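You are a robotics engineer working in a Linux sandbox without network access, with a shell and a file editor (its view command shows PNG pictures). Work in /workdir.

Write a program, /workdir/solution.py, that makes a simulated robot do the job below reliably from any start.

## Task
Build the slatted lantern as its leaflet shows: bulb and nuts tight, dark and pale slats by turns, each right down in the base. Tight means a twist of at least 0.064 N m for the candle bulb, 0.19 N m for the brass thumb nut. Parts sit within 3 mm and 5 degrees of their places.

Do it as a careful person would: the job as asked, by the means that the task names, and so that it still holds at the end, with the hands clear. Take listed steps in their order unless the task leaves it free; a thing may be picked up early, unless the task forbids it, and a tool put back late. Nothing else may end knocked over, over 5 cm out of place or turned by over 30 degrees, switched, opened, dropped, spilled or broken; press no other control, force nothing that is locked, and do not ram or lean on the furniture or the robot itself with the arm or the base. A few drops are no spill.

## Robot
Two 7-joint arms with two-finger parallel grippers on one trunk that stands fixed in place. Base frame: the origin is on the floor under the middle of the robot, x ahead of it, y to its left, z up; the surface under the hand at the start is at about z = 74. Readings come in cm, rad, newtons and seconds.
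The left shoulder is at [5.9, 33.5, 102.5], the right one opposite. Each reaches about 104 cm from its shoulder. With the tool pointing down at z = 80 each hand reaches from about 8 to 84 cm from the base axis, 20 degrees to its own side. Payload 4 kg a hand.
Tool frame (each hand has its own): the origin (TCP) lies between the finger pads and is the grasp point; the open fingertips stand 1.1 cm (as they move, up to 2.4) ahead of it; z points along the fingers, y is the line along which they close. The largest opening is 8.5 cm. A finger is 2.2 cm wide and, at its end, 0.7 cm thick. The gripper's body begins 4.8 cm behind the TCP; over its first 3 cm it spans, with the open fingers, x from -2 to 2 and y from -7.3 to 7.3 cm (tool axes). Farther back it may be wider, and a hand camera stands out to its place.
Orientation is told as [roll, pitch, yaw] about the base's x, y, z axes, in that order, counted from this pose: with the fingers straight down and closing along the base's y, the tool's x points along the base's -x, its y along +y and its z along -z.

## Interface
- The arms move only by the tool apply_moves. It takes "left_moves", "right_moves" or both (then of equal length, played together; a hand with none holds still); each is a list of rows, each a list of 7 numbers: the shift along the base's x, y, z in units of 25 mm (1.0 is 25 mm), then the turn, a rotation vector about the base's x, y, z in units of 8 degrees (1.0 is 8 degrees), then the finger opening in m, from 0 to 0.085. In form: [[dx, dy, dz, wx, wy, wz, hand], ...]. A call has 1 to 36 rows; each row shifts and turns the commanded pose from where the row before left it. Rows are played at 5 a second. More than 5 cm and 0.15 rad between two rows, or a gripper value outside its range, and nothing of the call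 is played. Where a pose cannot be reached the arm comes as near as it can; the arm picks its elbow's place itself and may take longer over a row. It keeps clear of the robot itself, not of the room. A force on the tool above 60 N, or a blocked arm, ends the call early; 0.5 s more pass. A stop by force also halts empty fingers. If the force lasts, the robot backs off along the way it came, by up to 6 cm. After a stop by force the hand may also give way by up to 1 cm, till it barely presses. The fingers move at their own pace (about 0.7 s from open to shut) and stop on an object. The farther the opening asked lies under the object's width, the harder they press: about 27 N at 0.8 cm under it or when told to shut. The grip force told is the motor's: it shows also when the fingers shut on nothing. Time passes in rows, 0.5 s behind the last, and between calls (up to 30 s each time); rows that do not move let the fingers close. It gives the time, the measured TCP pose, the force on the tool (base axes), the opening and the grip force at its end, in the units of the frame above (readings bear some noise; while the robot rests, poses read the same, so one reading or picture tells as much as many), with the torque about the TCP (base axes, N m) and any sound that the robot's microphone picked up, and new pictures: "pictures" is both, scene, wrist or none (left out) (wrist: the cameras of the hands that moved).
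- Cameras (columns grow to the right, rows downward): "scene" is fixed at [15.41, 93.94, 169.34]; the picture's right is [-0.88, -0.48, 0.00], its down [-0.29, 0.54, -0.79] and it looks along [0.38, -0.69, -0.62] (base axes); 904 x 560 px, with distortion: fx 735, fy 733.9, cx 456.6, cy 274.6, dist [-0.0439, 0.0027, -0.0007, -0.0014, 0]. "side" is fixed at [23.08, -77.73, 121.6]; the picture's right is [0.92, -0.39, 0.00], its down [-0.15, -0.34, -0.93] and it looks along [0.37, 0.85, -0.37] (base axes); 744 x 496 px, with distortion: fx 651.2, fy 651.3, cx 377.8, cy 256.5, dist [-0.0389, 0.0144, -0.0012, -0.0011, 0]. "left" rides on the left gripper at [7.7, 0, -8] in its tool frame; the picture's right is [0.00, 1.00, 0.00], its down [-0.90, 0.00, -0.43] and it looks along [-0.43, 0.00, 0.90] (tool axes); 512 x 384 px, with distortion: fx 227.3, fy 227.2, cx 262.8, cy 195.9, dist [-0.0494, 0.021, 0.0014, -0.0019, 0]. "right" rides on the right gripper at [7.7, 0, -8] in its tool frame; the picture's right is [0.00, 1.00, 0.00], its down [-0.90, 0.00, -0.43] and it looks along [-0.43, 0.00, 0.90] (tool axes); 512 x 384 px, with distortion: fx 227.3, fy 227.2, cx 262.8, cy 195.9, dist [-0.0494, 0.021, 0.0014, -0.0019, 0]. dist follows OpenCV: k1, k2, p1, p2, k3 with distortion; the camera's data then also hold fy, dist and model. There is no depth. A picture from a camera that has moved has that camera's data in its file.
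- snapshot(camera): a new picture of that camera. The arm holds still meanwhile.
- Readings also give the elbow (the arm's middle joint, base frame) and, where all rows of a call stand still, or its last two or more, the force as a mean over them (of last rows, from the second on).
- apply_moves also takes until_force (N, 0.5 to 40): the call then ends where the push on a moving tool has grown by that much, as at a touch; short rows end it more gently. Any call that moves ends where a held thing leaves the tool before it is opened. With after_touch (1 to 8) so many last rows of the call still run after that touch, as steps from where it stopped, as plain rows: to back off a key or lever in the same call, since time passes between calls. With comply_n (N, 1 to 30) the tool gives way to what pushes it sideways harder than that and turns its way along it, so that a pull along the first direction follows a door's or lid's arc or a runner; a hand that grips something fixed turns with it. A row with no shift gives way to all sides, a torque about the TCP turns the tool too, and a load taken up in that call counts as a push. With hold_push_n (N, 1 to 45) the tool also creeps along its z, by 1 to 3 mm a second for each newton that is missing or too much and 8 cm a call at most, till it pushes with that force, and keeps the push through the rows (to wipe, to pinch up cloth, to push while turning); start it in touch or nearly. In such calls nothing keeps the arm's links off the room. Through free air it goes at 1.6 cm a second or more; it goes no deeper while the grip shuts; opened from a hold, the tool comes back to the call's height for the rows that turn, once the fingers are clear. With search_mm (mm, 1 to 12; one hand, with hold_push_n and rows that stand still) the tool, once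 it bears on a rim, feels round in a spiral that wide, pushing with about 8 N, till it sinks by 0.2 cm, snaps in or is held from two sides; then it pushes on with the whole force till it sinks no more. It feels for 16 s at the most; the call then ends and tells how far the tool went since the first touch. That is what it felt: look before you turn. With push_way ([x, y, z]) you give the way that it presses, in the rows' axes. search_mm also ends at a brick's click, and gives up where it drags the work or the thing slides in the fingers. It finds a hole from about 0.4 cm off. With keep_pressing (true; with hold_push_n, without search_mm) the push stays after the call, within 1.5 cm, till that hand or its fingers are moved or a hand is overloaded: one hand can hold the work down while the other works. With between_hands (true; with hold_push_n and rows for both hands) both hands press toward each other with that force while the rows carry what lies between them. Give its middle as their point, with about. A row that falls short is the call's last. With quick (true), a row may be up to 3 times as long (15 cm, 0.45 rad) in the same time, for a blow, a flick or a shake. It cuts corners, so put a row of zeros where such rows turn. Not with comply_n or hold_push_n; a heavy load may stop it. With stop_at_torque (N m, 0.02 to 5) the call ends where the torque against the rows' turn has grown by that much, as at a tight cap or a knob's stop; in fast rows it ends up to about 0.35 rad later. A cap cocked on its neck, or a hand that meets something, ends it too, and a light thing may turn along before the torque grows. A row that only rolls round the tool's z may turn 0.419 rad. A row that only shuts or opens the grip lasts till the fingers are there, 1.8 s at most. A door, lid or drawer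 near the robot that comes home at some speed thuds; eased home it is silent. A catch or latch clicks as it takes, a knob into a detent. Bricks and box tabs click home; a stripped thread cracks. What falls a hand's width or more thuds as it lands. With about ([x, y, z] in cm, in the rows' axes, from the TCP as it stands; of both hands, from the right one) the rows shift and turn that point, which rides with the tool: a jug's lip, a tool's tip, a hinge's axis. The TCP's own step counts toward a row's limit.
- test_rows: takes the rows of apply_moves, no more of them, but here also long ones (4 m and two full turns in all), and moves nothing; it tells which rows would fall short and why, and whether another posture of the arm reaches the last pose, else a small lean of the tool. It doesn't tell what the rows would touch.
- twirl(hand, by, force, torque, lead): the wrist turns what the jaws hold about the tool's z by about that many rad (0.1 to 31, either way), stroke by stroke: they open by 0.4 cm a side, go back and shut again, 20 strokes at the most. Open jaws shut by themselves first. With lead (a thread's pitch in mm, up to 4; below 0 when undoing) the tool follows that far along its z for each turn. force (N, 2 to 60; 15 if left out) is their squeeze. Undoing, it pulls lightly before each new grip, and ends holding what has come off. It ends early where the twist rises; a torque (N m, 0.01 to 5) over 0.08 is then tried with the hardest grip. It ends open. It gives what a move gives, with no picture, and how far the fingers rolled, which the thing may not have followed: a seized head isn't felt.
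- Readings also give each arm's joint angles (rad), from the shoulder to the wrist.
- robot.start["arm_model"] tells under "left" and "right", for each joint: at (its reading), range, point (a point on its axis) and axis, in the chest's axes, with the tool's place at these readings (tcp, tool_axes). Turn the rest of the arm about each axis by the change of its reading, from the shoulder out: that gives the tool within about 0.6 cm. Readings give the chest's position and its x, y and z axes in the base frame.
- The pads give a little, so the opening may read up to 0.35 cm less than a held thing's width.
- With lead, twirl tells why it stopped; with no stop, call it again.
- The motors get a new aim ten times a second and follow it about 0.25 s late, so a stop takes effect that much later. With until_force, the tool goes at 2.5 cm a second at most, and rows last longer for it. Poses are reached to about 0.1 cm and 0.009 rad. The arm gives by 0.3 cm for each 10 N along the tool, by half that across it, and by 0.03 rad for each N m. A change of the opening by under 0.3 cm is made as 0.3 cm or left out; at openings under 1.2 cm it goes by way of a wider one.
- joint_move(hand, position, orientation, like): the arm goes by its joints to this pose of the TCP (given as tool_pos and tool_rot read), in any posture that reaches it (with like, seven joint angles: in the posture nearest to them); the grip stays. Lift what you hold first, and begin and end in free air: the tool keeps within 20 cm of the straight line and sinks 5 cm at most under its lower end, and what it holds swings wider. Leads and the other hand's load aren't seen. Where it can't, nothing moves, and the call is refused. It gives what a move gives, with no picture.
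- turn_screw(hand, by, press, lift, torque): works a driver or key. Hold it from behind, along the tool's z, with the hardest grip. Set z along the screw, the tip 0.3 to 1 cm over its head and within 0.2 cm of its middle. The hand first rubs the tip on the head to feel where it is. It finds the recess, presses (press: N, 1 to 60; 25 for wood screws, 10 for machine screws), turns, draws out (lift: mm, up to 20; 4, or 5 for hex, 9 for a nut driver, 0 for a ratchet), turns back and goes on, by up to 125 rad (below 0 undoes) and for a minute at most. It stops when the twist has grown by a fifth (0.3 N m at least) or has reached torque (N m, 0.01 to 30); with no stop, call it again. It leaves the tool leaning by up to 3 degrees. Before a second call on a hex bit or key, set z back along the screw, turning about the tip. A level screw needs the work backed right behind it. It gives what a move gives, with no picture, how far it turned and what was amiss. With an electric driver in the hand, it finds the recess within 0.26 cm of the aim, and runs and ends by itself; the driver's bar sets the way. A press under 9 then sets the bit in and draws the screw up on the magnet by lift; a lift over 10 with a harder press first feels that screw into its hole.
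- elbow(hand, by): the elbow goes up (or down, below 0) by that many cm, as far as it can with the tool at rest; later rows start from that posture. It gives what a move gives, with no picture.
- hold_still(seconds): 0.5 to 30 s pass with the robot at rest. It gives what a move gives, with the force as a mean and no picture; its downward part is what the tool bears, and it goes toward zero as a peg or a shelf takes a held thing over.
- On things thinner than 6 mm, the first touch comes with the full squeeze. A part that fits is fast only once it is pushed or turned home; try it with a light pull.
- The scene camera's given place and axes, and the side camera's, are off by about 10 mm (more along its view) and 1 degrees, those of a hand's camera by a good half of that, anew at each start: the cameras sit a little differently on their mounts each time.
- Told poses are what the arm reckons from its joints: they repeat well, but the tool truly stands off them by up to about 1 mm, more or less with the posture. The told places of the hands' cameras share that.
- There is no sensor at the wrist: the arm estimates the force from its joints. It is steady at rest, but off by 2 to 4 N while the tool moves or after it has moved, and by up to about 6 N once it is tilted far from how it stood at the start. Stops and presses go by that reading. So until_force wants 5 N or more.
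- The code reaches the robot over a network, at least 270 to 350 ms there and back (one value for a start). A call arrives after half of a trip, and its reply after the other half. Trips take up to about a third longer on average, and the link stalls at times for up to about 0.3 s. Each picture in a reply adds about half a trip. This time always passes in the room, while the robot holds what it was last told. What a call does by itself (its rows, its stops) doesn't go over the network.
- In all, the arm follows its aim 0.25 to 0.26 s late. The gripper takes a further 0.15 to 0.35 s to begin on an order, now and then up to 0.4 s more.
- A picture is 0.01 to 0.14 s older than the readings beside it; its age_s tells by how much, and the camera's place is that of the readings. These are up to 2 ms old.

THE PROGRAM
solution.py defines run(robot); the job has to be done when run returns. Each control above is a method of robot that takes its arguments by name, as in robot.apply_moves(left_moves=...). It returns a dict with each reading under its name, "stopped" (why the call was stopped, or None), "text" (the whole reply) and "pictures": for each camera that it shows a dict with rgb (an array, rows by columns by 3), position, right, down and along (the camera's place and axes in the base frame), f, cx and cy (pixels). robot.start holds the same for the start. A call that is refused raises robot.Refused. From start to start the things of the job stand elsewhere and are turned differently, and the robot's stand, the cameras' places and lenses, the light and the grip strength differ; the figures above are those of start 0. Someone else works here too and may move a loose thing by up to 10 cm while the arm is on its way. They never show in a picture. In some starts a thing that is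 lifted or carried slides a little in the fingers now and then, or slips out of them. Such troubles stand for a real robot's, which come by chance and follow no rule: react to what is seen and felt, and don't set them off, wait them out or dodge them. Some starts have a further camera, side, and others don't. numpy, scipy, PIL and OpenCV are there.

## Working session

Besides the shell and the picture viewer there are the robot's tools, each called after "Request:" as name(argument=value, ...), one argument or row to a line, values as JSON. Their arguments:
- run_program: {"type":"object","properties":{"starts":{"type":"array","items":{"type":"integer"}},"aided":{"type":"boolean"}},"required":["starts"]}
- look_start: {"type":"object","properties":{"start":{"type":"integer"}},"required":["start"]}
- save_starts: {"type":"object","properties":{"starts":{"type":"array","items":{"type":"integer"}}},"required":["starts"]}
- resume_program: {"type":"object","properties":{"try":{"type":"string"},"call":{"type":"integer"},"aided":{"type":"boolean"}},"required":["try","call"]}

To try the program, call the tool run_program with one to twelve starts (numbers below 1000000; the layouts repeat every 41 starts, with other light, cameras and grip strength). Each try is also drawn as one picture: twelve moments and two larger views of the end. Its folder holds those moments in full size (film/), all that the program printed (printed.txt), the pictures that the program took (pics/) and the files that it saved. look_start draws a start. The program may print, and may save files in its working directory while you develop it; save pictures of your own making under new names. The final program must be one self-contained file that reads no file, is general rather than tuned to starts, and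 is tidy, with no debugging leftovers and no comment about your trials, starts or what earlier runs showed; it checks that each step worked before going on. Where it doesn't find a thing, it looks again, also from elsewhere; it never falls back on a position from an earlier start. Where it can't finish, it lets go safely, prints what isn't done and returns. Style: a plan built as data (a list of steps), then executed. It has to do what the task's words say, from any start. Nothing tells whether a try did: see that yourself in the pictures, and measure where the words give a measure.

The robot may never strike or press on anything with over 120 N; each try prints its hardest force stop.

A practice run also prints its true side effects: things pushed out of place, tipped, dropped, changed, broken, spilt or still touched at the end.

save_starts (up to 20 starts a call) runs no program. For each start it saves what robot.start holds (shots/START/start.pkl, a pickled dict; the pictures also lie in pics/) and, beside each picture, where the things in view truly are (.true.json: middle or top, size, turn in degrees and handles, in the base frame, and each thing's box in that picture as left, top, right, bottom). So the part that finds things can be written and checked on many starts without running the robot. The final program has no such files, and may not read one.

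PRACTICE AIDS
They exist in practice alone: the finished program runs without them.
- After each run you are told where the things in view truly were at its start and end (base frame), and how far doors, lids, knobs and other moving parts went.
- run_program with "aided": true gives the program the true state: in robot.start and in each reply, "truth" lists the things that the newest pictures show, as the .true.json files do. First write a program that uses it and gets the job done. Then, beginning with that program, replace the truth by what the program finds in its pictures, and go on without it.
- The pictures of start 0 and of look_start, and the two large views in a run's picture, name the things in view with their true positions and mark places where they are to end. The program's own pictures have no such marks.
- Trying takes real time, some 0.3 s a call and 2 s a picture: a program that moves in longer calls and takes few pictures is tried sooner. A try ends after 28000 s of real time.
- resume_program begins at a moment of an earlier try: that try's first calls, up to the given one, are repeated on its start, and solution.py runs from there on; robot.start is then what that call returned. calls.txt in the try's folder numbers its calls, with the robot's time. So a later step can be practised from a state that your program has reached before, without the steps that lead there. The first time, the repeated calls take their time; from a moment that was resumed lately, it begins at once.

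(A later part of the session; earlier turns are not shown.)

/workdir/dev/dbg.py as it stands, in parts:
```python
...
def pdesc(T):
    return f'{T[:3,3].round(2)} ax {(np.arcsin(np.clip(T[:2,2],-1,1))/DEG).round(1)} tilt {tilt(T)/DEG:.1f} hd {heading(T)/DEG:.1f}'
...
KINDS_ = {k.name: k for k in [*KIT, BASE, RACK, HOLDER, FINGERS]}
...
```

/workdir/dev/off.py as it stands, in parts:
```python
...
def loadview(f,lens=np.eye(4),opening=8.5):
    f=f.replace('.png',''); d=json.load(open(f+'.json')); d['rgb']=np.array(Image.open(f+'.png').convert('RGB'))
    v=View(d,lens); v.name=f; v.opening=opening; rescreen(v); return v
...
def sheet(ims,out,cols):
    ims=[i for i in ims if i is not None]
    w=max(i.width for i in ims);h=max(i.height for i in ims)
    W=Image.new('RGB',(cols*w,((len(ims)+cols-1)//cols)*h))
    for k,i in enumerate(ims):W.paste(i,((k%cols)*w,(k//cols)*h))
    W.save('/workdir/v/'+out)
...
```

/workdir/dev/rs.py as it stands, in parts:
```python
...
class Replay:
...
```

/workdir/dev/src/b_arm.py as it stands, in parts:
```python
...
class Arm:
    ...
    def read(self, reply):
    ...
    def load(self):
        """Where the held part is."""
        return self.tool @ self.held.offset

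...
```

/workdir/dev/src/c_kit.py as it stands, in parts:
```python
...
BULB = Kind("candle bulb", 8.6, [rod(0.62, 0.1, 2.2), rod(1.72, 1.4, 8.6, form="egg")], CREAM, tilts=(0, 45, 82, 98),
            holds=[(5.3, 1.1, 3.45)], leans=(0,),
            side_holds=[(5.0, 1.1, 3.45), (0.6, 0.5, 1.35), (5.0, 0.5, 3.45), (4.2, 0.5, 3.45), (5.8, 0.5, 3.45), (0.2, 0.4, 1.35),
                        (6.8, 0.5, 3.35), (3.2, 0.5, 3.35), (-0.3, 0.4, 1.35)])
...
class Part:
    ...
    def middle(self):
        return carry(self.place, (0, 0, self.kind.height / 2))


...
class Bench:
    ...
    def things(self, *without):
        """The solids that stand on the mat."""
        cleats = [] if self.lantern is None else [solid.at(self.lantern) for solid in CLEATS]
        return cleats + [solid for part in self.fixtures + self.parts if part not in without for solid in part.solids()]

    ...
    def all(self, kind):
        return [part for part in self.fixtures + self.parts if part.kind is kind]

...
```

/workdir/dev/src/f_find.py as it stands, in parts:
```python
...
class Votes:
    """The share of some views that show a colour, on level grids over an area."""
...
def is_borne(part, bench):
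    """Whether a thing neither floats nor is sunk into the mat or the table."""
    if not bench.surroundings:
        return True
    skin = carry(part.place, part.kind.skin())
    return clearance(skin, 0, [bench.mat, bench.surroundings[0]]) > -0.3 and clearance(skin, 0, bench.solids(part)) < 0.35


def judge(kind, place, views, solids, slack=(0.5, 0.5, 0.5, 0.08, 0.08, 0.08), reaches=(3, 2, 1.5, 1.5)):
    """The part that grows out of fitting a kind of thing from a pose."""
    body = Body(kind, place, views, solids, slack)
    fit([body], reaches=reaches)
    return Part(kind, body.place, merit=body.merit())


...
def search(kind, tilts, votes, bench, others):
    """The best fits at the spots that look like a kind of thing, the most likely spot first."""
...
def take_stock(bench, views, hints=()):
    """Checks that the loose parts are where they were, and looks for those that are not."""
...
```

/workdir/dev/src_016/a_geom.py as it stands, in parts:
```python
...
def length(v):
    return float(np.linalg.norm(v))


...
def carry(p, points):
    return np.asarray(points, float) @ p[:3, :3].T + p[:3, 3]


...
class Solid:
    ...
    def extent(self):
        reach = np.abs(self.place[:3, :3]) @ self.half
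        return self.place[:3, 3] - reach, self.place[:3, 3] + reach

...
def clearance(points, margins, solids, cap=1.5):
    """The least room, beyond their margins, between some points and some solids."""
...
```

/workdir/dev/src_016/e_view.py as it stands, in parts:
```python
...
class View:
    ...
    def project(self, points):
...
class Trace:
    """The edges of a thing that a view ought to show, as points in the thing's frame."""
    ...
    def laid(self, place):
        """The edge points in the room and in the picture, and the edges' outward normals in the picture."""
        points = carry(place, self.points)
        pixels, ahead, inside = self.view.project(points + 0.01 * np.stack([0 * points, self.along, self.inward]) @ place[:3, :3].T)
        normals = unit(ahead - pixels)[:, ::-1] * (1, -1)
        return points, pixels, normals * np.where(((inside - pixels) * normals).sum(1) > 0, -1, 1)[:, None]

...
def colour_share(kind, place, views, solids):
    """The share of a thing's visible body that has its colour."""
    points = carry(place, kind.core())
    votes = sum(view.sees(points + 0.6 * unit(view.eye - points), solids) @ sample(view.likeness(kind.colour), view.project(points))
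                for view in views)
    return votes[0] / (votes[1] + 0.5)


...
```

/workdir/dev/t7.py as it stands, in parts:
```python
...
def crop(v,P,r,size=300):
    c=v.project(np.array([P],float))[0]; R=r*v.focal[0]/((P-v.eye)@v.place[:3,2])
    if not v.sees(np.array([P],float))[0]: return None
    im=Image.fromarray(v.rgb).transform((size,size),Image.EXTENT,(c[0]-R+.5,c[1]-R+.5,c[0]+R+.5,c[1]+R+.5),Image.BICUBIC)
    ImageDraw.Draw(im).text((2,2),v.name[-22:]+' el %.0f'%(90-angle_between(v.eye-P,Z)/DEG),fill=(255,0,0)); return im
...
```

Request:
run_program(
  starts=[0,22,76,80],
)

```text
start 0: the program ran to its end; ended at 202 s after 82 calls; force stops 0; side effects: ln bulb is still touched; picture: runs/017_start0/film.png
truly, at the start (base frame, cm): brass collar middle [53.0, 28.4, 75.9], turned -81.0 degrees; opal shade middle [68.9, 20.5, 80.7], turned -166.0 degrees; top frame middle [72.5, 33.0, 76.9], turned -90.0 degrees; corner sleeve middle [58.5, 40.0, 81.7], turned -90.0 degrees; corner sleeve middle [58.5, 34.5, 81.7], turned -90.0 degrees; corner sleeve middle [58.5, 29.0, 81.7], turned -90.0 degrees; corner sleeve middle [58.5, 23.5, 81.7], turned -90.0 degrees; dark slat middle [56.0, -21.3, 84.4], turned 0.0 degrees; pale slat middle [65.0, -26.3, 84.4], turned 0.0 degrees; dark slat middle [56.0, -31.3, 84.4], turned 0.0 degrees; pale slat middle [56.0, -26.3, 84.4], turned 0.0 degrees; dark slat middle [65.0, -36.3, 84.4], turned 0.0 degrees; pale slat middle [65.0, -21.3, 84.4], turned 0.0 degrees; dark slat middle [65.0, -31.3, 84.4], turned 0.0 degrees; pale slat middle [56.0, -36.3, 84.4], turned 0.0 degrees; candle bulb middle [61.2, -17.3, 77.0], turned -4.0 degrees
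truly, at the end (base frame, cm): brass collar middle [67.1, 1.0, 78.3], turned -97.0 degrees; opal shade middle [68.9, 20.5, 80.7], turned -166.0 degrees; top frame middle [72.5, 33.0, 76.9], turned -90.0 degrees; corner sleeve middle [58.5, 40.0, 81.7], turned -90.0 degrees; corner sleeve middle [58.5, 34.5, 81.7], turned -90.0 degrees; corner sleeve middle [58.5, 29.0, 81.7], turned -90.0 degrees; corner sleeve middle [58.5, 23.5, 81.7], turned -90.0 degrees; dark slat middle [56.0, -21.7, 84.4], turned 0.0 degrees; pale slat middle [65.0, -26.3, 84.4], turned 0.0 degrees; dark slat middle [56.0, -31.3, 84.4], turned 0.0 degrees; pale slat middle [56.0, -26.3, 84.4], turned 0.0 degrees; dark slat middle [65.0, -36.3, 84.4], turned 0.0 degrees; pale slat middle [65.0, -21.3, 84.4], turned 0.0 degrees; dark slat middle [65.0, -31.3, 84.4], turned 0.0 degrees; pale slat middle [56.0, -36.3, 84.4], turned 0.0 degrees; candle bulb middle [67.0, 1.1, 83.9], turned 29.0 degrees
stopped early
END call 82 t=200.3 real 314 pics 35

start 22: the program ran to its end; ended at 288 s after 136 calls; force stops 0; side effects: ln bulb is still touched; picture: runs/017_start22/film.png
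truly, at the start (base frame, cm): brass collar middle [70.7, 27.4, 75.9], turned 49.0 degrees; opal shade middle [62.5, 26.0, 80.7], turned -90.0 degrees; top frame middle [72.5, 43.0, 76.9], turned -90.0 degrees; corner sleeve middle [58.5, 50.0, 81.7], turned -90.0 degrees; corner sleeve middle [58.5, 44.5, 81.7], turned -90.0 degrees; corner sleeve middle [58.5, 39.0, 81.7], turned -90.0 degrees; corner sleeve middle [58.5, 33.5, 81.7], turned -90.0 degrees; dark slat middle [56.0, -11.5, 84.4], turned 0.0 degrees; pale slat middle [65.0, -16.5, 84.4], turned 0.0 degrees; dark slat middle [56.0, -21.5, 84.4], turned 0.0 degrees; pale slat middle [56.0, -16.5, 84.4], turned 0.0 degrees; dark slat middle [65.0, -26.5, 84.4], turned 0.0 degrees; pale slat middle [65.0, -11.5, 84.4], turned 0.0 degrees; dark slat middle [65.0, -21.5, 84.4], turned 0.0 degrees; pale slat middle [56.0, -26.5, 84.4], turned 0.0 degrees; candle bulb middle [52.4, -1.4, 76.9], turned 89.0 degrees
truly, at the end (base frame, cm): brass collar middle [67.0, 11.0, 78.3], turned -11.0 degrees; opal shade middle [62.5, 26.0, 80.7], turned -90.0 degrees; top frame middle [72.5, 43.0, 76.9], turned -90.0 degrees; corner sleeve middle [58.5, 50.0, 81.7], turned -90.0 degrees; corner sleeve middle [58.5, 44.5, 81.7], turned -90.0 degrees; corner sleeve middle [58.5, 39.0, 81.7], turned -90.0 degrees; corner sleeve middle [58.5, 33.5, 81.7], turned -90.0 degrees; dark slat middle [56.0, -11.5, 84.4], turned 0.0 degrees; pale slat middle [65.0, -16.5, 84.4], turned 0.0 degrees; dark slat middle [56.0, -21.5, 84.4], turned 0.0 degrees; pale slat middle [56.0, -16.5, 84.4], turned 0.0 degrees; dark slat middle [65.0, -26.5, 84.4], turned 0.0 degrees; pale slat middle [65.0, -11.5, 84.4], turned 0.0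 degrees; dark slat middle [65.0, -21.5, 84.4], turned 0.0 degrees; pale slat middle [56.0, -26.5, 84.4], turned 0.0 degrees; candle bulb middle [67.0, 11.0, 83.9], turned 102.0 degrees
find the parts: not found: candle bulb
bulb into the socket: no candle bulb is in sight
stopped early
END call 136 t=286.6 real 406 pics 65

start 76: the program ran to its end; ended at 303 s after 123 calls; force stops 0; side effects: ln bulb is still touched; picture: runs/017_start76/film.png
truly, at the start (base frame, cm): brass collar middle [71.2, 26.0, 75.9], turned 6.0 degrees; opal shade middle [52.0, 38.2, 80.7], turned -83.0 degrees; top frame middle [72.5, 43.0, 76.9], turned -90.0 degrees; corner sleeve middle [58.5, 50.0, 81.7], turned -90.0 degrees; corner sleeve middle [58.5, 44.5, 81.7], turned -90.0 degrees; corner sleeve middle [58.5, 39.0, 81.7], turned -90.0 degrees; corner sleeve middle [58.5, 33.5, 81.7], turned -90.0 degrees; dark slat middle [56.0, -11.3, 84.4], turned 0.0 degrees; pale slat middle [65.0, -16.3, 84.4], turned 0.0 degrees; dark slat middle [56.0, -21.3, 84.4], turned 0.0 degrees; pale slat middle [56.0, -16.3, 84.4], turned 0.0 degrees; dark slat middle [65.0, -26.3, 84.4], turned 0.0 degrees; pale slat middle [65.0, -11.3, 84.4], turned 0.0 degrees; dark slat middle [65.0, -21.3, 84.4], turned 0.0 degrees; pale slat middle [56.0, -26.3, 84.4], turned 0.0 degrees; candle bulb middle [60.7, -7.4, 77.0], turned 178.0 degrees
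truly, at the end (base frame, cm): brass collar middle [67.0, 10.9, 78.3], turned 6.0 degrees; opal shade middle [52.0, 38.2, 80.7], turned -83.0 degrees; top frame middle [72.5, 43.0, 76.9], turned -90.0 degrees; corner sleeve middle [58.5, 50.0, 81.7], turned -90.0 degrees; corner sleeve middle [58.5, 44.5, 81.7], turned -90.0 degrees; corner sleeve middle [58.5, 39.0, 81.7], turned -90.0 degrees; corner sleeve middle [58.5, 33.5, 81.7], turned -90.0 degrees; dark slat middle [56.0, -11.3, 84.4], turned 0.0 degrees; pale slat middle [65.0, -16.3, 84.4], turned 0.0 degrees; dark slat middle [56.0, -21.3, 84.4], turned 0.0 degrees; pale slat middle [56.0, -16.3, 84.4], turned 0.0 degrees; dark slat middle [65.0, -26.3, 84.4], turned 0.0 degrees; pale slat middle [65.0, -11.3, 84.4], turned 0.0 degrees; dark slat middle [65.0, -21.3, 84.4], turned 0.0 degrees; pale slat middle [56.0, -26.3, 84.4], turned 0.0 degrees; candle bulb middle [67.0, 11.0, 83.9], turned 143.0 degrees
stopped early
END call 123 t=302.2 real 427 pics 54

start 80: the program ran to its end; ended at 312 s after 129 calls; force stops 0; side effects: ln bulb is still touched; picture: runs/017_start80/film.png
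truly, at the start (base frame, cm): brass collar middle [76.0, 7.0, 75.9], turned -90.0 degrees; opal shade middle [65.0, 6.7, 80.7], turned -10.0 degrees; top frame middle [72.5, 23.0, 76.9], turned -90.0 degrees; corner sleeve middle [58.5, 30.0, 81.7], turned -90.0 degrees; corner sleeve middle [58.5, 24.5, 81.7], turned -90.0 degrees; corner sleeve middle [58.5, 19.0, 81.7], turned -90.0 degrees; corner sleeve middle [58.5, 13.5, 81.7], turned -90.0 degrees; dark slat middle [56.0, -31.3, 84.4], turned 0.0 degrees; pale slat middle [65.0, -36.3, 84.4], turned 0.0 degrees; dark slat middle [56.0, -41.3, 84.4], turned 0.0 degrees; pale slat middle [56.0, -36.3, 84.4], turned 0.0 degrees; dark slat middle [65.0, -46.3, 84.4], turned 0.0 degrees; pale slat middle [65.0, -31.3, 84.4], turned 0.0 degrees; dark slat middle [65.0, -41.3, 84.4], turned 0.0 degrees; pale slat middle [56.0, -46.3, 84.4], turned 0.0 degrees; candle bulb middle [58.8, -27.0, 77.0], turned 119.0 degrees
truly, at the end (base frame, cm): brass collar middle [67.1, -9.1, 78.3], turned -56.0 degrees; opal shade middle [65.0, 6.7, 80.7], turned -10.0 degrees; top frame middle [72.5, 23.0, 76.9], turned -90.0 degrees; corner sleeve middle [58.5, 30.0, 81.7], turned -90.0 degrees; corner sleeve middle [58.5, 24.5, 81.7], turned -90.0 degrees; corner sleeve middle [58.5, 19.0, 81.7], turned -90.0 degrees; corner sleeve middle [58.5, 13.5, 81.7], turned -90.0 degrees; dark slat middle [56.0, -31.3, 84.4], turned 0.0 degrees; pale slat middle [65.0, -36.3, 84.4], turned 0.0 degrees; dark slat middle [56.0, -41.3, 84.4], turned 0.0 degrees; pale slat middle [56.0, -36.3, 84.4], turned 0.0 degrees; dark slat middle [65.0, -46.3, 84.4], turned 0.0 degrees; pale slat middle [65.0, -31.3, 84.4], turned 0.0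 degrees; dark slat middle [65.0, -41.3, 84.4], turned 0.0 degrees; pale slat middle [56.0, -46.3, 84.4], turned 0.0 degrees; candle bulb middle [67.0, -9.1, 83.9], turned -67.0 degrees
stopped early
END call 129 t=310.7 real 432 pics 54
```

```bash
cd /workdir/dev; cat lg; for s in 0 22 76 80; do echo == $s; grep -v 'sleeve\|slat' ../runs/017_start$s/log.txt | cut -c1-200 | grep -v "collar:" | tail -n +2; done
```

```text
#!/bin/bash
# lg RUN FROMSTEP [TOSTEP]: compact log
sed -n "/^STEP $2 /,/^STEP ${3:-99} /p" /workdir/runs/$1/log.txt | grep -v "^      " | sed -E 's/ cpu [0-9.]+//; s/\| brass collar.*//; s/ agr [0-9.]+//; s/ tilt [0-9.]+//; s/corner |thumb |brass |candle |opal |top //; s/\[ +/[/g; s/ +\]/]/g; s/  +/ /g; s/ held .* open/ open/' | cut -c1-190
== 0
    survey cpu 32 lantern [67.05  1.05 77.57] ax [0. 0.] tilt 0.0 hd -0.0
      top frame [72.54 33.07 76.41] ax [ 0.1 -0. ] tilt 0.1 hd 0.1 0.72
      opal shade [68.95 20.57 75.17] ax [0. 0.] tilt 0.0 hd 0.0 0.79
      brass collar [53.01 28.46 75.17] ax [0. 0.] tilt 0.0 hd 0.0 0.74
      candle bulb [ 57.02 -16.98  77.56] ax [81.3 -4. ] tilt 97.7 hd 85.9 0.72
      thumb nut [ 79.25 -20.07  75.17] ax [0. 0.] tilt 0.0 hd 0.0 0.83
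      thumb nut [54.72 22.04 75.17] ax [0. 0.] tilt 0.0 hd 0.0 0.79
      thumb nut [49.35 -6.1  74.17] ax [0. 0.] tilt 0.0 hd 0.0 0.74
      thumb nut [50.34 15.18 75.2 ] ax [-87.5   2. ] tilt 91.4 hd -92.1 0.59
      bulb holder [ 61.55 -13.46  75.24] ax [-0.1  0.5] tilt 0.5 hd 0.0 0.75
STEP 1 call 21 t=31.1 real 92: collar over the socket
    pick 21 left [52.71 28.38 77.49] yaw 15 lean 15 held [-0.31  0.    2.32] yaw 0 lean 15 open 7.46 cost 0.67
    watch 32 [ 71.01 -13.83  92.51] yaw 105 lean 35 cpu 0.3
    steer 36 x1 miss [ 0.03  0.03 -0.03] ax [-0.13 -0.26] tool [66.7   1.08 83.42] yaw -0 lean 18
    lower 37 short -0.01 miss [ 0.1  -0.04] f [0.3 0.5 3.9] op 5.64 
STEP 2 call 43 t=103.8 real 176: bulb into the socket
    pick 43 right [ 57.39 -16.52  79.32] yaw -1 lean 16 held [-1.85  0.    0.1 ] yaw 0 lean 105 open 2.05 cost 2.53
    sight 47 r candle bulb: [ 56.97 -16.93  77.56] ax [81.3 -4. ] tilt 97.8 hd 85.9 moved [-0.05  0.05 -0.  ] 0.1deg merit 0.66 agr 0.66 seen 1.00 cpu 0.1
    sight 49 r candle bulb: [ 57.   -16.94  77.57] ax [81.2 -4.1] tilt 97.8 hd 85.8 moved [ 0.03 -0.01  0.  ] 0.2deg merit 0.56 agr 0.61 seen 0.81 cpu 0.1
    meet 54 right 1 [ 50.    -4.5  105.17] yaw 90 lean 50 | take [ 50.     1.79 107.26] yaw -90 lean 55 | grip [0.   0.   6.49] yaw 0 lean 0 3.45 cpu 0.2
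    sight 57 r candle bulb: [ 49.9   -3.34 103.72] ax [-0.2 55.6] tilt 55.6 hd 89.8 moved [ 0.03 -0.01  0.14] 0.7deg merit 0.56 agr 0.62 seen 0.52 cpu 0.1
    sight 61 lr candle bulb: [ 49.88  -3.26 103.73] ax [-0.5 55.9] tilt 55.9 hd 89.9 moved [-0.02  0.09  0.01] 0.4deg merit 0.25 agr 0.78 seen 1.50 cpu 0.3 | brass collar off [ 0.01 -0.02 -0.  ] 0.0
    sight 64 lr candle bulb: [ 49.88  -3.21 103.72] ax [-0.5 55.7] tilt 55.7 hd 89.9 moved [ 0.    0.05 -0.01] 0.2deg merit 0.22 agr 0.77 seen 1.51 cpu 0.3 | brass collar off [ 0.01 -0.04 -0.  ] 0.0
    sight 74 l candle bulb: [67.59  0.73 95.07] ax [-6.2  2.3] tilt 6.7 hd 15.1 moved [0.17 0.07 0.06] 1.1deg merit 0.50 agr 0.50 seen 1.00 cpu 0.1
    watch 75 [51.93  1.2  95.53] yaw -0 lean 35 cpu 0.2
    sight 78 lr candle bulb: [67.16  1.01 81.04] ax [-0.4  0.6] tilt 0.7 hd 15.1 moved [-0.18 -0.1  -0.2 ] 1.1deg merit 0.64 agr 0.64 seen 1.92 cpu 0.3 | brass collar off [ 0.06 -0.01  0.01] -0.0
    steer 79 x1 miss [-0.01 -0.03  0.12] ax [-0.09  0.11] tool [67.12  1.06 87.95] yaw 15 lean 0
    lower 80 short 0.03 miss [-0.06 -0.02] f [ 0.2 -0.2  1.1] op 3.48 TOUCH
    sight 82 lr candle bulb: [67.14  1.05 79.6 ] ax [-1.5 -0.1] tilt 1.5 hd 15.0 moved [ 0.15  0.01 -0.01] 1.5deg merit 0.63 agr 0.63 seen 1.63 cpu 0.3 | brass collar off [ 0.06 -0.02  0.01] 0.0
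stopped early
END call 82 t=200.3 real 314 pics 35
== 22
    survey cpu 38 lantern [67.   10.96 77.6 ] ax [0. 0.] tilt 0.0 hd 0.0
      top frame [72.5  42.95 76.44] ax [ 0. -0.] tilt 0.0 hd 0.0 0.74
      opal shade [62.49 25.98 75.2 ] ax [0. 0.] tilt 0.0 hd 0.0 0.81
      brass collar [70.72 27.35 75.2 ] ax [0. 0.] tilt 0.0 hd 0.0 0.84
      thumb nut [ 81.61 -11.15  75.2 ] ax [0. 0.] tilt 0.0 hd 0.0 0.82
      thumb nut [53.99 27.96 75.2 ] ax [0. 0.] tilt 0.0 hd 0.0 0.79
      thumb nut [53.99 21.95 75.2 ] ax [0. 0.] tilt 0.0 hd 0.0 0.78
      thumb nut [53.42  2.38 75.2 ] ax [0. 0.] tilt 0.0 hd 0.0 0.76
      bulb holder [61.5  -3.58 75.22] ax [0.3 1. ] tilt 1.1 hd -0.0 0.85
find the parts: not found: candle bulb
  RECOVER 21
    survey cpu 9 lantern [67.   10.96 77.6 ] ax [0. 0.] tilt 0.0 hd 0.0
      top frame [72.49 42.96 76.45] ax [-0.1 -0.1] tilt 0.2 hd -0.0 0.77
      opal shade [62.49 25.97 75.2 ] ax [0. 0.] tilt 0.0 hd 0.0 0.82
      brass collar [70.7  27.35 75.2 ] ax [0. 0.] tilt 0.0 hd 0.0 0.83
      thumb nut [54.   21.95 75.2 ] ax [0. 0.] tilt 0.0 hd 0.0 0.78
      thumb nut [53.99 27.95 75.2 ] ax [0. 0.] tilt 0.0 hd 0.0 0.78
      thumb nut [ 81.61 -11.1   75.2 ] ax [0. 0.] tilt 0.0 hd 0.0 0.75
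      thumb nut [53.42  2.38 75.2 ] ax [0. 0.] tilt 0.0 hd 0.0 0.72
      bulb holder [61.5  -3.58 75.22] ax [0.3 1. ] tilt 1.1 hd -0.0 0.85
STEP 1 call 47 t=107.7 real 165: collar over the socket
    pick 47 left [70.7  27.35 77.3 ] yaw 60 lean 0 held [0.  0.  2.1] yaw 0 lean 0 open 7.46 cost 0.78
    watch 59 [53.86  3.28 92.35] yaw 30 lean 35 cpu 0.2
    steer 65 x3 miss [ 0.02 -0.03 -0.07] ax [ 0.24 -0.05] tool [66.91 11.02 83.2 ] yaw -0 lean 1
    lower 66 short 3.06 miss [0.13 0.01] f [0.3 0.  1.1] op 5.6 TOUCH
    steer 69 x1 miss [-0.05  0.   -0.02] ax [-0.04 -0.03] tool [66.76 11.01 83.28] yaw -0 lean 2
    lower 70 short 0.09 miss [-0.   -0.03] f [-1.4  1.   4. ] op 5.6 
STEP 2 call 76 t=162.0 real 261: bulb into the socket
bulb into the socket: no candle bulb is in sight
  RECOVER 76
    survey cpu 6 lantern [67.   10.96 77.6 ] ax [0. 0.] tilt 0.0 hd 0.0
      top frame [72.52 42.99 76.4 ] ax [-0.1 -0.1] tilt 0.2 hd -0.1 0.76
      opal shade [62.5  25.98 75.2 ] ax [0. 0.] tilt 0.0 hd 0.0 0.80
      thumb nut [ 81.61 -11.15  75.2 ] ax [0. 0.] tilt 0.0 hd 0.0 0.79
      thumb nut [54.   21.96 75.2 ] ax [0. 0.] tilt 0.0 hd 0.0 0.77
      thumb nut [53.99 27.96 75.2 ] ax [0. 0.] tilt 0.0 hd 0.0 0.74
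      thumb nut [53.42  2.38 75.2 ] ax [0. 0.] tilt 0.0 hd 0.0 0.72
      candle bulb [56.63 -1.55 76.51] ax [-84.3   1. ] tilt 84.4 hd -91.0 0.64
      bulb holder [61.52 -3.58 75.23] ax [0.3 1. ] tilt 1.1 hd -0.1 0.85
    pick 101 right [56.21 -1.55 78.48] yaw -1 lean 6 held [1.91 0.   0.6 ] yaw 0 lean 90 open 3.1500000000000004 cost 0.42
    sight 104 r candle bulb: [56.71 -1.52 76.51] ax [-84.3   0.9] tilt 84.4 hd -91.0 moved [ 0.09  0.04 -0.  ] 0.0deg merit 0.55 agr 0.55 seen 1.00 cpu 0.1
    sight 106 r candle bulb: [56.7  -1.52 76.51] ax [-84.4   0.7] tilt 84.4 hd -90.7 moved [-0.02 -0.    0.  ] 0.2deg merit 0.54 agr 0.54 seen 1.00 cpu 0.1
    meet 110 right 1 [ 50.    -3.84 104.34] yaw -90 lean 50 | take [ 50.     1.41 107.68] yaw -90 lean 40 | grip [0.   0.   6.49] yaw 0 lean 0 3.45 cpu 0.2
    sight 112 r candle bulb: [ 50.    -2.84 102.54] ax [ 0.3 39.8] tilt 39.8 hd -90.1 moved [ 0.02 -0.06 -0.01] 0.3deg merit 0.49 agr 0.49 seen 1.00 cpu 0.1
    sight 116 lr candle bulb: [ 49.99  -2.8  102.52] ax [ 0.1 39.1] tilt 39.1 hd -90.0 moved [-0.01  0.04 -0.02] 0.8deg merit 0.58 agr 0.58 seen 2.00 cpu 0.3 | brass collar off [-0.01 -0.01 -0.  ] 0.0
    sight 119 lr candle bulb: [ 49.98  -2.79 102.5 ] ax [ 0.2 38.6] tilt 38.6 hd -90.0 moved [-0.01  0.01 -0.03] 0.5deg merit 0.58 agr 0.58 seen 2.00 cpu 0.3 | brass collar off [-0.01 -0.01 -0.  ] 0.0
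    sight 128 l candle bulb: [67.09 10.91 95.12] ax [-0.4 -0.1] tilt 0.5 hd 15.1 moved [ 0.02 -0.07 -0.04] 0.5deg merit 0.58 agr 0.58 seen 1.00 cpu 0.1
    watch 129 [51.75 10.97 95.55] yaw 0 lean 35 cpu 0.2
    sight 132 lr candle bulb: [66.98 10.73 81.18] ax [-0.4 -0. ] tilt 0.4 hd 15.1 moved [-0.04  0.02  0.06] 0.2deg merit 0.63 agr 0.63 seen 1.89 cpu 0.3 | brass collar off [-0.03 -0.04  0.  ] -0.0
    steer 133 x1 miss [ 0.03  0.02 -0.02] ax [0.24 0.08] tool [67.09 11.02 87.65] yaw 15 lean 1
    lower 134 short -0.04 miss [0.01 0.  ] f [-0.8 -0.4 -1. ] op 3.47 TOUCH
    sight 136 lr candle bulb: [67.07 10.94 79.49] ax [0.  0.3] tilt 0.3 hd 15.1 moved [ 0.06 -0.02 -0.07] 0.3deg merit 0.59 agr 0.59 seen 1.64 cpu 0.3 | brass collar off [-0.02 -0.04  0.01] -0.0
stopped early
END call 136 t=286.6 real 406 pics 65
== 76
    survey cpu 31 lantern [67.01 11.02 77.62] ax [0. 0.] tilt 0.0 hd -0.0
      top frame [72.51 42.98 76.54] ax [-0.2 -0.1] tilt 0.2 hd -0.1 0.79
      opal shade [52.04 38.2  75.22] ax [0. 0.] tilt 0.0 hd 0.0 0.83
      brass collar [71.23 25.98 75.22] ax [0. 0.] tilt 0.0 hd 0.0 0.84
      candle bulb [64.97 -7.62 77.62] ax [-81.6   3. ] tilt 97.8 hd -93.1 0.71
      thumb nut [59.51 26.6  75.22] ax [0. 0.] tilt 0.0 hd 0.0 0.83
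      thumb nut [ 75.21 -12.89  75.22] ax [0. 0.] tilt 0.0 hd 0.0 0.82
      thumb nut [52.11  2.23 75.22] ax [0. 0.] tilt 0.0 hd 0.0 0.80
      thumb nut [54.02 22.   75.22] ax [0. 0.] tilt 0.0 hd 0.0 0.79
      bulb holder [61.49 -3.52 75.25] ax [0.3 1.4] tilt 1.5 hd -0.4 0.83
STEP 1 call 21 t=29.9 real 89: collar over the socket
    pick 21 left [70.92 25.98 77.53] yaw 0 lean 15 held [-0.31  0.    2.32] yaw 0 lean 15 open 7.46 cost 0.34
    watch 33 [66.92 -0.45 95.78] yaw 90 lean 20 cpu 0.3
    steer 38 x2 miss [-0.05 -0.01 -0.05] ax [0.25 0.18] tool [66.7  10.99 83.36] yaw 0 lean 16
    lower 39 short 0.12 miss [-0.03 -0.08] f [ 0.2 -1.1  2.4] op 5.67 TOUCH
STEP 2 call 45 t=100.1 real 167: bulb into the socket
    shove ('right', 8.5, '[56.87 -3.41 77.64] yaw -30 lean 0', array([7., 0., 0.])) cpu 22.8
    survey cpu 4 lantern [67.01 11.02 77.62] ax [0. 0.] tilt 0.0 hd -0.0
      top frame [72.53 42.99 76.51] ax [-0.1 -0.1] tilt 0.2 hd -0.1 0.78
      opal shade [52.04 38.21 75.22] ax [0. 0.] tilt 0.0 hd 0.0 0.82
      thumb nut [59.51 26.59 75.22] ax [0. 0.] tilt 0.0 hd 0.0 0.84
      thumb nut [54.02 22.   75.22] ax [0. 0.] tilt 0.0 hd 0.0 0.81
      thumb nut [ 75.19 -12.89  75.22] ax [0. 0.] tilt 0.0 hd 0.0 0.79
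      thumb nut [52.1   2.21 75.22] ax [0. 0.] tilt 0.0 hd 0.0 0.74
      candle bulb [70.44 -8.19 77.51] ax [-76.4  11.8] tilt 96.7 hd -101.8 0.76
      bulb holder [61.51 -3.51 75.26] ax [0.3 1.4] tilt 1.5 hd -0.3 0.83
    pick 76 left [69.86 -7.09 79.08] yaw 166 lean 31 held [-1.91  0.    0.6 ] yaw 0 lean 90 open 3.1500000000000004 cost 3.57
    sight 78 l candle bulb: [70.47 -8.22 77.51] ax [-76.3  11.8] tilt 96.8 hd -101.9 moved [ 0.03 -0.04  0.  ] 0.1deg merit 0.65 agr 0.65 seen 1.00 cpu 0.1
    sight 80 l candle bulb: [70.46 -8.26 77.52] ax [-76.4  11.7] tilt 96.9 hd -101.7 moved [-0.01 -0.03  0.01] 0.2deg merit 0.56 agr 0.56 seen 0.69 cpu 0.1
    meet 84 left 0 None cpu 0.0
    meet 84 left 26 [ 46.29   1.84 106.67] yaw 0 lean 70 | take [ 50.7   -0.91 106.77] yaw -180 lean 50 | grip [1.19 0.   5.  ] yaw 0 lean 90 3.45 cpu 2.7
    sight 86 l candle bulb: [ 45.6    0.06 106.08] ax [89.1 -0.9] tilt 90.0 hd -90.9 moved [-0.04 -0.04  0.06] 0.9deg merit 0.39 agr 0.43 seen 0.52 cpu 0.1
    sight 89 lr candle bulb: [ 45.57   0.16 106.11] ax [88.5 -1.5] tilt 90.2 hd -91.6 moved [-0.03  0.1   0.03] 0.6deg merit 0.65 agr 0.65 seen 1.41 cpu 0.3 | brass collar off [ 0.02 -0.03 -0.  ] 0.0
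    sight 92 lr candle bulb: [ 45.56   0.17 106.1 ] ax [88.4 -1.6] tilt 90.1 hd -91.6 moved [-0.01  0.01 -0.  ] 0.1deg merit 0.65 agr 0.65 seen 1.42 cpu 0.3 | brass collar off [ 0.   -0.03 -0.  ] 0.0
    meet 99 right 1 [ 50.    -0.49 107.41] yaw -90 lean 50 | take [ 50.     1.41 107.68] yaw -0 lean 40 | grip [0.   0.   6.49] yaw 0 lean 0 3.45 cpu 0.2
    sight 101 r candle bulb: [ 49.9  -2.5 102.6] ax [ 0.3 37.9] tilt 37.9 hd -89.7 moved [-0.06  0.26 -0.06] 2.1deg merit 0.62 agr 0.62 seen 1.00 cpu 0.1
    sight 104 lr candle bulb: [ 49.9   -2.63 102.76] ax [ 0.6 39.3] tilt 39.4 hd -89.7 moved [ 0.   -0.13  0.17] 1.5deg merit 0.58 agr 0.65 seen 1.66 cpu 0.3 | brass collar off [ 0.02 -0.05 -0.  ] -0.
    sight 107 lr candle bulb: [ 49.92  -2.67 102.84] ax [ 0.4 40. ] tilt 40.0 hd -89.7 moved [ 0.01 -0.04  0.08] 0.7deg merit 0.48 agr 0.60 seen 1.36 cpu 0.3 | brass collar off [ 0.03 -0.06  0.  ] -0.
    sight 115 l candle bulb: [67.16 10.96 95.19] ax [-1.6 -0. ] tilt 1.6 hd 14.7 moved [ 0.18  0.01 -0.03] 1.4deg merit 0.59 agr 0.59 seen 1.00 cpu 0.1
    watch 116 [51.97 11.09 95.58] yaw 0 lean 35 cpu 0.2
    sight 119 lr candle bulb: [67.19 11.05 81.05] ax [-1.  -0.2] tilt 1.0 hd 15.2 moved [-0.03  0.03  0.03] 0.4deg merit 0.67 agr 0.67 seen 1.90 cpu 0.3 | brass collar off [ 0.03 -0.07  0.  ] -0.0
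    steer 120 x1 miss [-0.05  0.06  0.13] ax [ 0.04 -0.23] tool [67.   11.03 87.96] yaw 15 lean 1
    lower 121 short -0.02 miss [-0.02  0.  ] f [-3.   1.   7.6] op 3.48 
    sight 123 lr candle bulb: [67.09 11.01 79.6 ] ax [-1.1 -0.1] tilt 1.1 hd 15.2 moved [ 0.1  -0.02  0.01] 1.1deg merit 0.68 agr 0.68 seen 1.61 cpu 0.3 | brass collar off [ 0.03 -0.08  0.  ] -0.0
stopped early
END call 123 t=302.2 real 427 pics 54
== 80
    survey cpu 30 lantern [66.93 -8.91 77.63] ax [0. 0.] tilt 0.0 hd -0.0
      top frame [72.43 23.08 76.47] ax [ 0.1 -0.1] tilt 0.1 hd 0.0 0.78
      opal shade [64.94  6.78 75.23] ax [0. 0.] tilt 0.0 hd 0.0 0.82
      brass collar [75.94  7.08 75.23] ax [0. 0.] tilt 0.0 hd 0.0 0.83
      candle bulb [ 62.89 -27.92  77.65] ax [-74.4  13.2] tilt 98.0 hd -103.2 0.74
      thumb nut [53.93  2.1  75.23] ax [0. 0.] tilt 0.0 hd 0.0 0.80
      thumb nut [51.93 16.86 75.23] ax [0. 0.] tilt 0.0 hd 0.0 0.78
      thumb nut [ 69.75 -31.28  75.23] ax [0. 0.] tilt 0.0 hd 0.0 0.77
      thumb nut [ 49.24 -16.27  74.76] ax [  1.6 -33.4] tilt 33.5 hd 1.0 0.51
      bulb holder [ 61.42 -23.38  75.27] ax [ 0.7 -0.3] tilt 0.7 hd -0.3 0.82
STEP 1 call 21 t=30.9 real 89: collar over the socket
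    pick 21 left [75.67  7.24 77.55] yaw -30 lean 15 held [-0.31  0.    2.32] yaw 0 lean 15 open 7.46 cost 1.44
    watch 32 [ 69.8  -19.88  96.15] yaw 105 lean 20 cpu 0.3
    steer 36 x1 miss [-0.01 -0.03  0.07] ax [ 0.15 -0.33] tool [66.75 -9.01 83.55] yaw 0 lean 16
    lower 37 short 0.03 miss [ 0.01 -0.07] f [-1.   0.4  6.8] op 5.6 
STEP 2 call 43 t=101.1 real 171: bulb into the socket
    shove ('right', 6.2, '[ 64.38 -23.48  78.32] yaw 0 lean 15', array([-5.,  0.,  0.])) cpu 10.1
    survey cpu 4 lantern [66.93 -8.91 77.63] ax [0. 0.] tilt 0.0 hd -0.0
      top frame [72.43 23.09 76.46] ax [-0.1 -0. ] tilt 0.1 hd -0.0 0.77
      opal shade [64.93  6.78 75.23] ax [0. 0.] tilt 0.0 hd 0.0 0.82
      thumb nut [53.94  2.1  75.23] ax [0. 0.] tilt 0.0 hd 0.0 0.79
      thumb nut [51.93 16.88 75.23] ax [0. 0.] tilt 0.0 hd 0.0 0.76
      thumb nut [ 69.73 -31.27  75.23] ax [0. 0.] tilt 0.0 hd 0.0 0.73
      thumb nut [ 49.23 -16.25  74.77] ax [  1.6 -33.3] tilt 33.3 hd 1.0 0.52
      candle bulb [ 59.69 -29.29  77.36] ax [-54.1  35.5] tilt 94.8 hd -125.6 0.74
      bulb holder [ 61.42 -23.39  75.28] ax [ 0.7 -0.3] tilt 0.7 hd -0.2 0.82
    pick 75 right [ 54.07 -25.25  78.59] yaw -36 lean 5 held [1.8 0.  6.8] yaw 0 lean 90 open 5.15 cost 2.24
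    sight 77 r candle bulb: [ 59.69 -29.29  77.36] ax [-54.2  35.3] tilt 94.8 hd -125.5 moved [-0. -0. -0.] 0.2deg merit 0.67 agr 0.67 seen 1.00 cpu 0.1
    sight 79 r candle bulb: [ 59.76 -29.31  77.37] ax [-54.7  34.9] tilt 94.8 hd -125.0 moved [ 0.07 -0.03  0.01] 0.4deg merit 0.60 agr 0.60 seen 1.00 cpu 0.1
    meet 83 right 0 None cpu 0.0
    meet 83 right 26 [ 47.37   0.47 107.57] yaw -30 lean 30 | take [ 53.68  -1.02 107.66] yaw 150 lean 30 | grip [-1.91  0.    0.6 ] yaw 0 lean 90 1.35 cpu 2.5
    sight 85 r candle bulb: [ 53.79  -2.26 106.24] ax [-58.7  31.2] tilt 92.8 hd -126.0 moved [-0.01 -0.01  0.22] 2.8deg merit 0.47 agr 0.49 seen 1.00 cpu 0.1
    sight 90 lr candle bulb: [ 53.78  -2.23 106.32] ax [-58.6  31.2] tilt 93.4 hd -127.0 moved [-0.02  0.03  0.08] 0.6deg merit 0.59 agr 0.59 seen 1.72 cpu 0.3 | brass collar off [ 0.05 -0.01  0.  ] -
    sight 93 lr candle bulb: [ 53.77  -2.21 106.31] ax [-59.   30.9] tilt 93.0 hd -126.1 moved [-0.    0.02 -0.01] 0.5deg merit 0.49 agr 0.55 seen 1.58 cpu 0.3 | brass collar off [ 0.02 -0.    0.  ] -
    meet 99 left 1 [ 50.     3.91 104.38] yaw -90 lean 50 | take [ 50.    -1.41 107.68] yaw 90 lean 40 | grip [0.   0.   6.49] yaw 0 lean 0 3.45 cpu 0.2
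    sight 101 l candle bulb: [ 49.88   2.76 102.84] ax [ -0.3 -41.7] tilt 41.7 hd -90.7 moved [-0.02  0.04  0.09] 1.8deg merit 0.37 agr 0.48 seen 0.44 cpu 0.1
    sight 104 lr candle bulb: [ 49.87   2.69 102.93] ax [ -0.3 -42.4] tilt 42.4 hd -90.7 moved [-0.01 -0.08  0.09] 0.8deg merit 0.51 agr 0.71 seen 1.48 cpu 0.3 | brass collar off [ 0.03 -0.04  0.01] 0
    sight 107 lr candle bulb: [ 49.87   2.6  102.93] ax [ -0.4 -42.1] tilt 42.1 hd -90.7 moved [-0.   -0.09  0.  ] 0.4deg merit 0.37 agr 0.75 seen 1.53 cpu 0.3 | brass collar off [ 0.04 -0.05  0.01] -
    sight 117 r candle bulb: [66.75 -8.86 95.01] ax [ 1.1 -0.8] tilt 1.4 hd -14.8 moved [-0.1   0.11 -0.08] 0.9deg merit 0.49 agr 0.49 seen 1.00 cpu 0.1
    watch 118 [51.69 -8.92 95.48] yaw 0 lean 35 cpu 0.2
    sight 121 lr candle bulb: [66.73 -8.7  81.12] ax [ 1.5 -1. ] tilt 1.8 hd -15.5 moved [-0.16  0.11 -0.07] 1.4deg merit 0.57 agr 0.57 seen 1.90 cpu 0.3 | brass collar off [ 0.06 -0.07  0.01] -0.0
    steer 126 x5 miss [-0.02 -0.04 -0.03] ax [-0.03 -0.21] tool [66.91 -9.03 87.87] yaw -16 lean 2
    lower 127 short -0.01 miss [-0.   -0.03] f [-1.2 -0.1  3.6] op 3.48 
    sight 129 lr candle bulb: [66.93 -8.86 79.57] ax [ 0.4 -0.5] tilt 0.7 hd -15.6 moved [-0.    0.08 -0.04] 0.6deg merit 0.56 agr 0.56 seen 1.63 cpu 0.3 | brass collar off [ 0.07 -0.06  0.01] -0.0
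stopped early
END call 129 t=310.7 real 432 pics 54
```

```bash
cd /workdir/dev; export OMP_NUM_THREADS=1; cat rs.py | head -40; ls ../runs/017_start22/ ../runs/017_start22/pics | head -60
```

```text
# replay of a sight call: python rs.py RUN CALL
exec(open('/workdir/dev/off.py').read())
_d=open('/workdir/dev/dbg.py').read()
exec(_d[_d.index("def pdesc"):_d.index("def extra")]); exec(_d[_d.index("KINDS_ ="):_d.index("class Pk")]); exec(_d[_d.index("def load_cell"):_d.index("def wrapf")])
class Replay:
    def __init__(s,run,pic):
        s.files=sorted(glob.glob(f'/workdir/runs/{run}/pics/*.png')); s.files=[f for f in s.files if not os.path.basename(f).startswith('000')]; s.pic=pic; s.shown=[]
    def snapshot(s,camera):
        f=s.files[s.pic]; s.pic+=1; assert camera in f,(f,camera); s.shown.append(f)
        d=json.load(open(f.replace('.png','.json'))); d['rgb']=np.array(Image.open(f).convert('RGB')); return {'pictures':{camera:d}}
def load_sight(run,n):
    r=Replay(run,0); d=load_sight_raw(run,n,r); r.pic=d['pic']; return d
def load_sight_raw(run,n,r):
    class U(pickle.Unpickler):
        def persistent_load(s,p): return KINDS_[p[1]] if p[0]=='kind' else r
    raw=U(open(f'/workdir/runs/{run}/sight_{n:03d}.pkl','rb')).load(); seen={}
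    def mk(o):
        if isinstance(o,dict) and '__cls' in o:
            if id(o) not in seen:
                c=globals()[o['__cls']]; x=seen[id(o)]=c.__new__(c); x.__dict__.update({k:mk(v) for k,v in o.items() if k!='__cls'})
            return seen[id(o)]
        return type(o)(mk(v) for v in o) if type(o) in (list,tuple) else o
    return {k:mk(v) for k,v in raw.items()}
def replay(run,n):
    d=load_sight(run,n); c=d['cell']; arms=[a for a in c.arms if a.side in d['arms']]; was=d['part'].place
    body=c.sight(d['part'],arms,*d['args'],**d['kw']); return c,d['part'],body,was
def sights(run): return sorted(int(f[-7:-4]) for f in glob.glob(f'/workdir/runs/{run}/sight_*.pkl'))
def prev(run,n): return max(k for k in sights(run) if k<n)
if __name__=='__main__':
    ims=[]
    for a in sys.argv[1:]:
        run,n=a.split(':'); c,part,body,was=replay(run,prev(run,int(n)))
        print(a,part.kind.name,pdesc(part.place),'merit %.2f agr %.2f seen %.2f'%(body.merit(),body.agreement,body.seen),c.robot.shown)
        for v in body.views:
            W=int(os.environ.get('W',512)); c0=v.project(carry(part.place,(0,0,float(os.environ.get('H',part.kind.height/2))))) if W<512 else v.size/2
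            lo=np.round(c0-(W/2,W*3/8)).astype(int); S=int(os.environ.get('S',512)); z=S/W
            im=Image.fromarray(v.rgb).crop((*lo,lo[0]+W,lo[1]+W*3//4)).resize((S,S*3//4),Image.BICUBIC); dr=ImageDraw.Draw(im); t=Trace(part.kind,part.place,v,body.solids)
            if len(t.points):
                for p in (t.laid(part.place)[1]+.5-lo)*z: dr.rectangle([p[0]-.5,p[1]-.5,p[0]+.5,p[1]+.5],fill=(255,0,0))
            dr.text((3,3),a,fill=(255,255,0)); ims.append(im)
../runs/017_start22/:
calls.txt
film
film.png
log.txt
moves.txt
pics
printed.txt
sight_048.pkl
sight_050.pkl
sight_057.pkl
sight_060.pkl
sight_066.pkl
sight_070.pkl
sight_074.pkl
sight_103.pkl
sight_105.pkl
sight_111.pkl
sight_114.pkl
sight_117.pkl
sight_127.pkl
sight_130.pkl
sight_134.pkl
solution.py
state_00.pkl
state_01.pkl
state_02.pkl
stock_0021.pkl
stock_0047.pkl
stock_0101.pkl

../runs/017_start22/pics:
000_left.json
000_left.png
000_right.json
000_right.png
000_scene.json
000_scene.png
000_side.json
000_side.png
002_left.json
002_left.png
003_right.json
003_right.png
006_left.json
006_left.png
007_right.json
007_right.png
009_left.json
009_left.png
010_right.json
010_right.png
013_left.json
013_left.png
014_right.json
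014_right.png
016_left.json
016_left.png
018_right.json
018_right.png
```

```bash
cd /workdir/dev; export OMP_NUM_THREADS=1; cat > sk.py <<'E'
# replay of take_stock
exec(open('/workdir/dev/rs.py').read().split("if __name__")[0])
def load_raw(f,r=None):
    class U(pickle.Unpickler):
        def persistent_load(s,p): return KINDS_[p[1]] if p[0]=='kind' else r
    raw=U(open(f,'rb')).load(); seen={}
    def mk(o):
        if isinstance(o,dict) and '__cls' in o:
            if id(o) not in seen:
                c=globals()[o['__cls']]; x=seen[id(o)]=c.__new__(c); x.__dict__.update({k:mk(v) for k,v in o.items() if k!='__cls'})
            return seen[id(o)]
        return type(o)(mk(v) for v in o) if type(o) in (list,tuple) else o
    return {k:mk(v) for k,v in raw.items()}
def stock(run,n):
    d=load_raw(f'/workdir/runs/{run}/stock_{n:04d}.pkl'); N=len(d['places']); r=Replay(run,0); fs=r.files[d['pic']-N:d['pic']]
    fs=[f for f in fs if 'left' in f]+[f for f in fs if 'right' in f]; V=[]
    for f,p,s in zip(fs,d['places'],d['screens']):
        v=loadview(f); v.place=p; v.screens=s; v.white=d['cell'].arms['right' in f].white; V.append(v)
    return d['cell'],V,d['hints']
def stocks(run): return sorted(int(f[-8:-4]) for f in glob.glob(f'/workdir/runs/{run}/stock_*.pkl'))
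def crops(V,point,half=7,size=200,items=(),solids=()):
    ims=[]
    for v in V:
        c=v.project(np.array([point]))[0]
        if not ((c>0)&(c<v.size)).all(): continue
        w=half*v.focal[0]/length(v.eye-point); lo=np.round(c-w).astype(int); W=int(2*w); z=size/W
        im=Image.fromarray(v.rgb).crop((*lo,*(lo+W))).resize((size,size),Image.BICUBIC); dr=ImageDraw.Draw(im)
        for kind,place in items:
            t=Trace(kind,place,v,solids)
            if len(t.points):
                for p in (t.laid(place)[1]+.5-lo)*z: dr.rectangle([p[0]-.4,p[1]-.4,p[0]+.4,p[1]+.4],fill=(255,0,0))
        ims.append(im)
    return ims
E
cat > t34.py <<'E'
exec(open('sk.py').read())
run='017_start22'
c,V,h=stock(run,101); take_stock(c.bench,V,h); true=c.bench.all(BULB)[0].place
for n in (21,47,101):
    c,V,h=stock(run,n); b=c.bench
    p=judge(BULB,true,V,b.things()); print(n,p.merit,colour_share(BULB,true,V,b.things()),is_borne(p,b),pdesc(p.place))
    skin=carry(p.place,BULB.skin()); print(clearance(skin,0,[b.mat]),clearance(skin,0,[b.surroundings[0]]),b.mat.extent())
    votes=Votes(V,b.area)
    for q in islice(search(BULB,BULB.tilts,votes,b,b.parts+b.fixtures),6): print('   ',pdesc(q.place),q.merit)
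    if n==21: sheet(crops(V,p.middle()),'a.png',6)
E
python t34.py
```

```text
21 0.618087515621968 0.7336343 True [56.65 -1.58 76.54] ax [-84.5   1.4] tilt 84.7 hd -91.4
0.1032835232459064 1.1032835232459064 (array([ 51.25, -31.75,  74.2 ]), array([83.5 , 53.75, 75.2 ]))
    [49.57 45.23 76.31] ax [-1.6 82.1] tilt 97.7 hd -178.5 0.16929575930586757
    [ 84.33 -22.59  75.61] ax [  6.5 -74.5] tilt 76.0 hd 6.4 0.16910891735114889
    [ 84.9  -23.37  74.33] ax [ -2.4 -45.7] tilt 45.8 hd -1.7 0.19395707850021454
    [86.23 26.5  77.62] ax [-13.4  74.9] tilt 96.9 hd -166.5 0.23145874797607863
    [76.31 25.68 76.82] ax [-78.9  10.8] tilt 92.7 hd -100.8 0.17476634135935373
    [76.09 49.29 75.56] ax [-41.5 -15.7] tilt 45.7 hd -68.2 0.29431509931211847
47 0.6171466268046669 0.7264373 True [56.62 -1.57 76.51] ax [-83.8   1.4] tilt 83.9 hd -91.5
0.1334922993003147 1.1334922993003147 (array([ 51.25, -31.75,  74.2 ]), array([83.5 , 53.75, 75.2 ]))
    [49.4  56.   75.04] ax [ -0.3 -82.9] tilt 82.9 hd -0.3 0.19200687612361445
    [86.16 44.52 75.91] ax [-13.8  74.3] tilt 82.7 hd -166.1 0.14747841329651531
    [ 84.96 -30.42  74.59] ax [-7.6 46.8] tilt 47.8 hd -170.5 0.18105770214976238
    [ 84.3  -16.62  75.64] ax [  6.1 -75.4] tilt 76.8 hd 5.9 0.1787947808833937
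    [ 68.39 -13.76  75.43] ax [ 3.  -2.7] tilt 4.1 hd -0.1 0.12195913481992345
    [ 51.23 -34.37  75.02] ax [-26.5  62. ] tilt 81.5 hd -153.2 0.1701335310201923
101 0.6402538533327967 0.76309854 True [56.61 -1.54 76.51] ax [-84.4   0.8] tilt 84.4 hd -90.8
0.09809412310974608 1.098094123109746 (array([ 51.25, -31.75,  74.2 ]), array([83.5 , 53.75, 75.2 ]))
    [56.63 -1.55 76.51] ax [-84.3   1. ] tilt 84.4 hd -91.0 0.6435305934413351
    [49.5  54.76 76.49] ax [ -1.  -81.1] tilt 98.8 hd -1.0 0.1911746262925289
    [ 84.42 -24.22  75.51] ax [  5.  -76.4] tilt 77.4 hd 4.9 0.19918303549182387
    [75.2  50.51 75.52] ax [-23.5 -36.3] tilt 45.5 hd -34.1 0.3016624465448293
    [83.36 34.31 77.07] ax [ 24.8 -62.6] tilt 100.8 hd 25.4 0.28099407609191496
    [67.41 45.63 76.66] ax [ 40.4 -48.6] tilt 82.5 hd 40.8 0.11469704017832782
```

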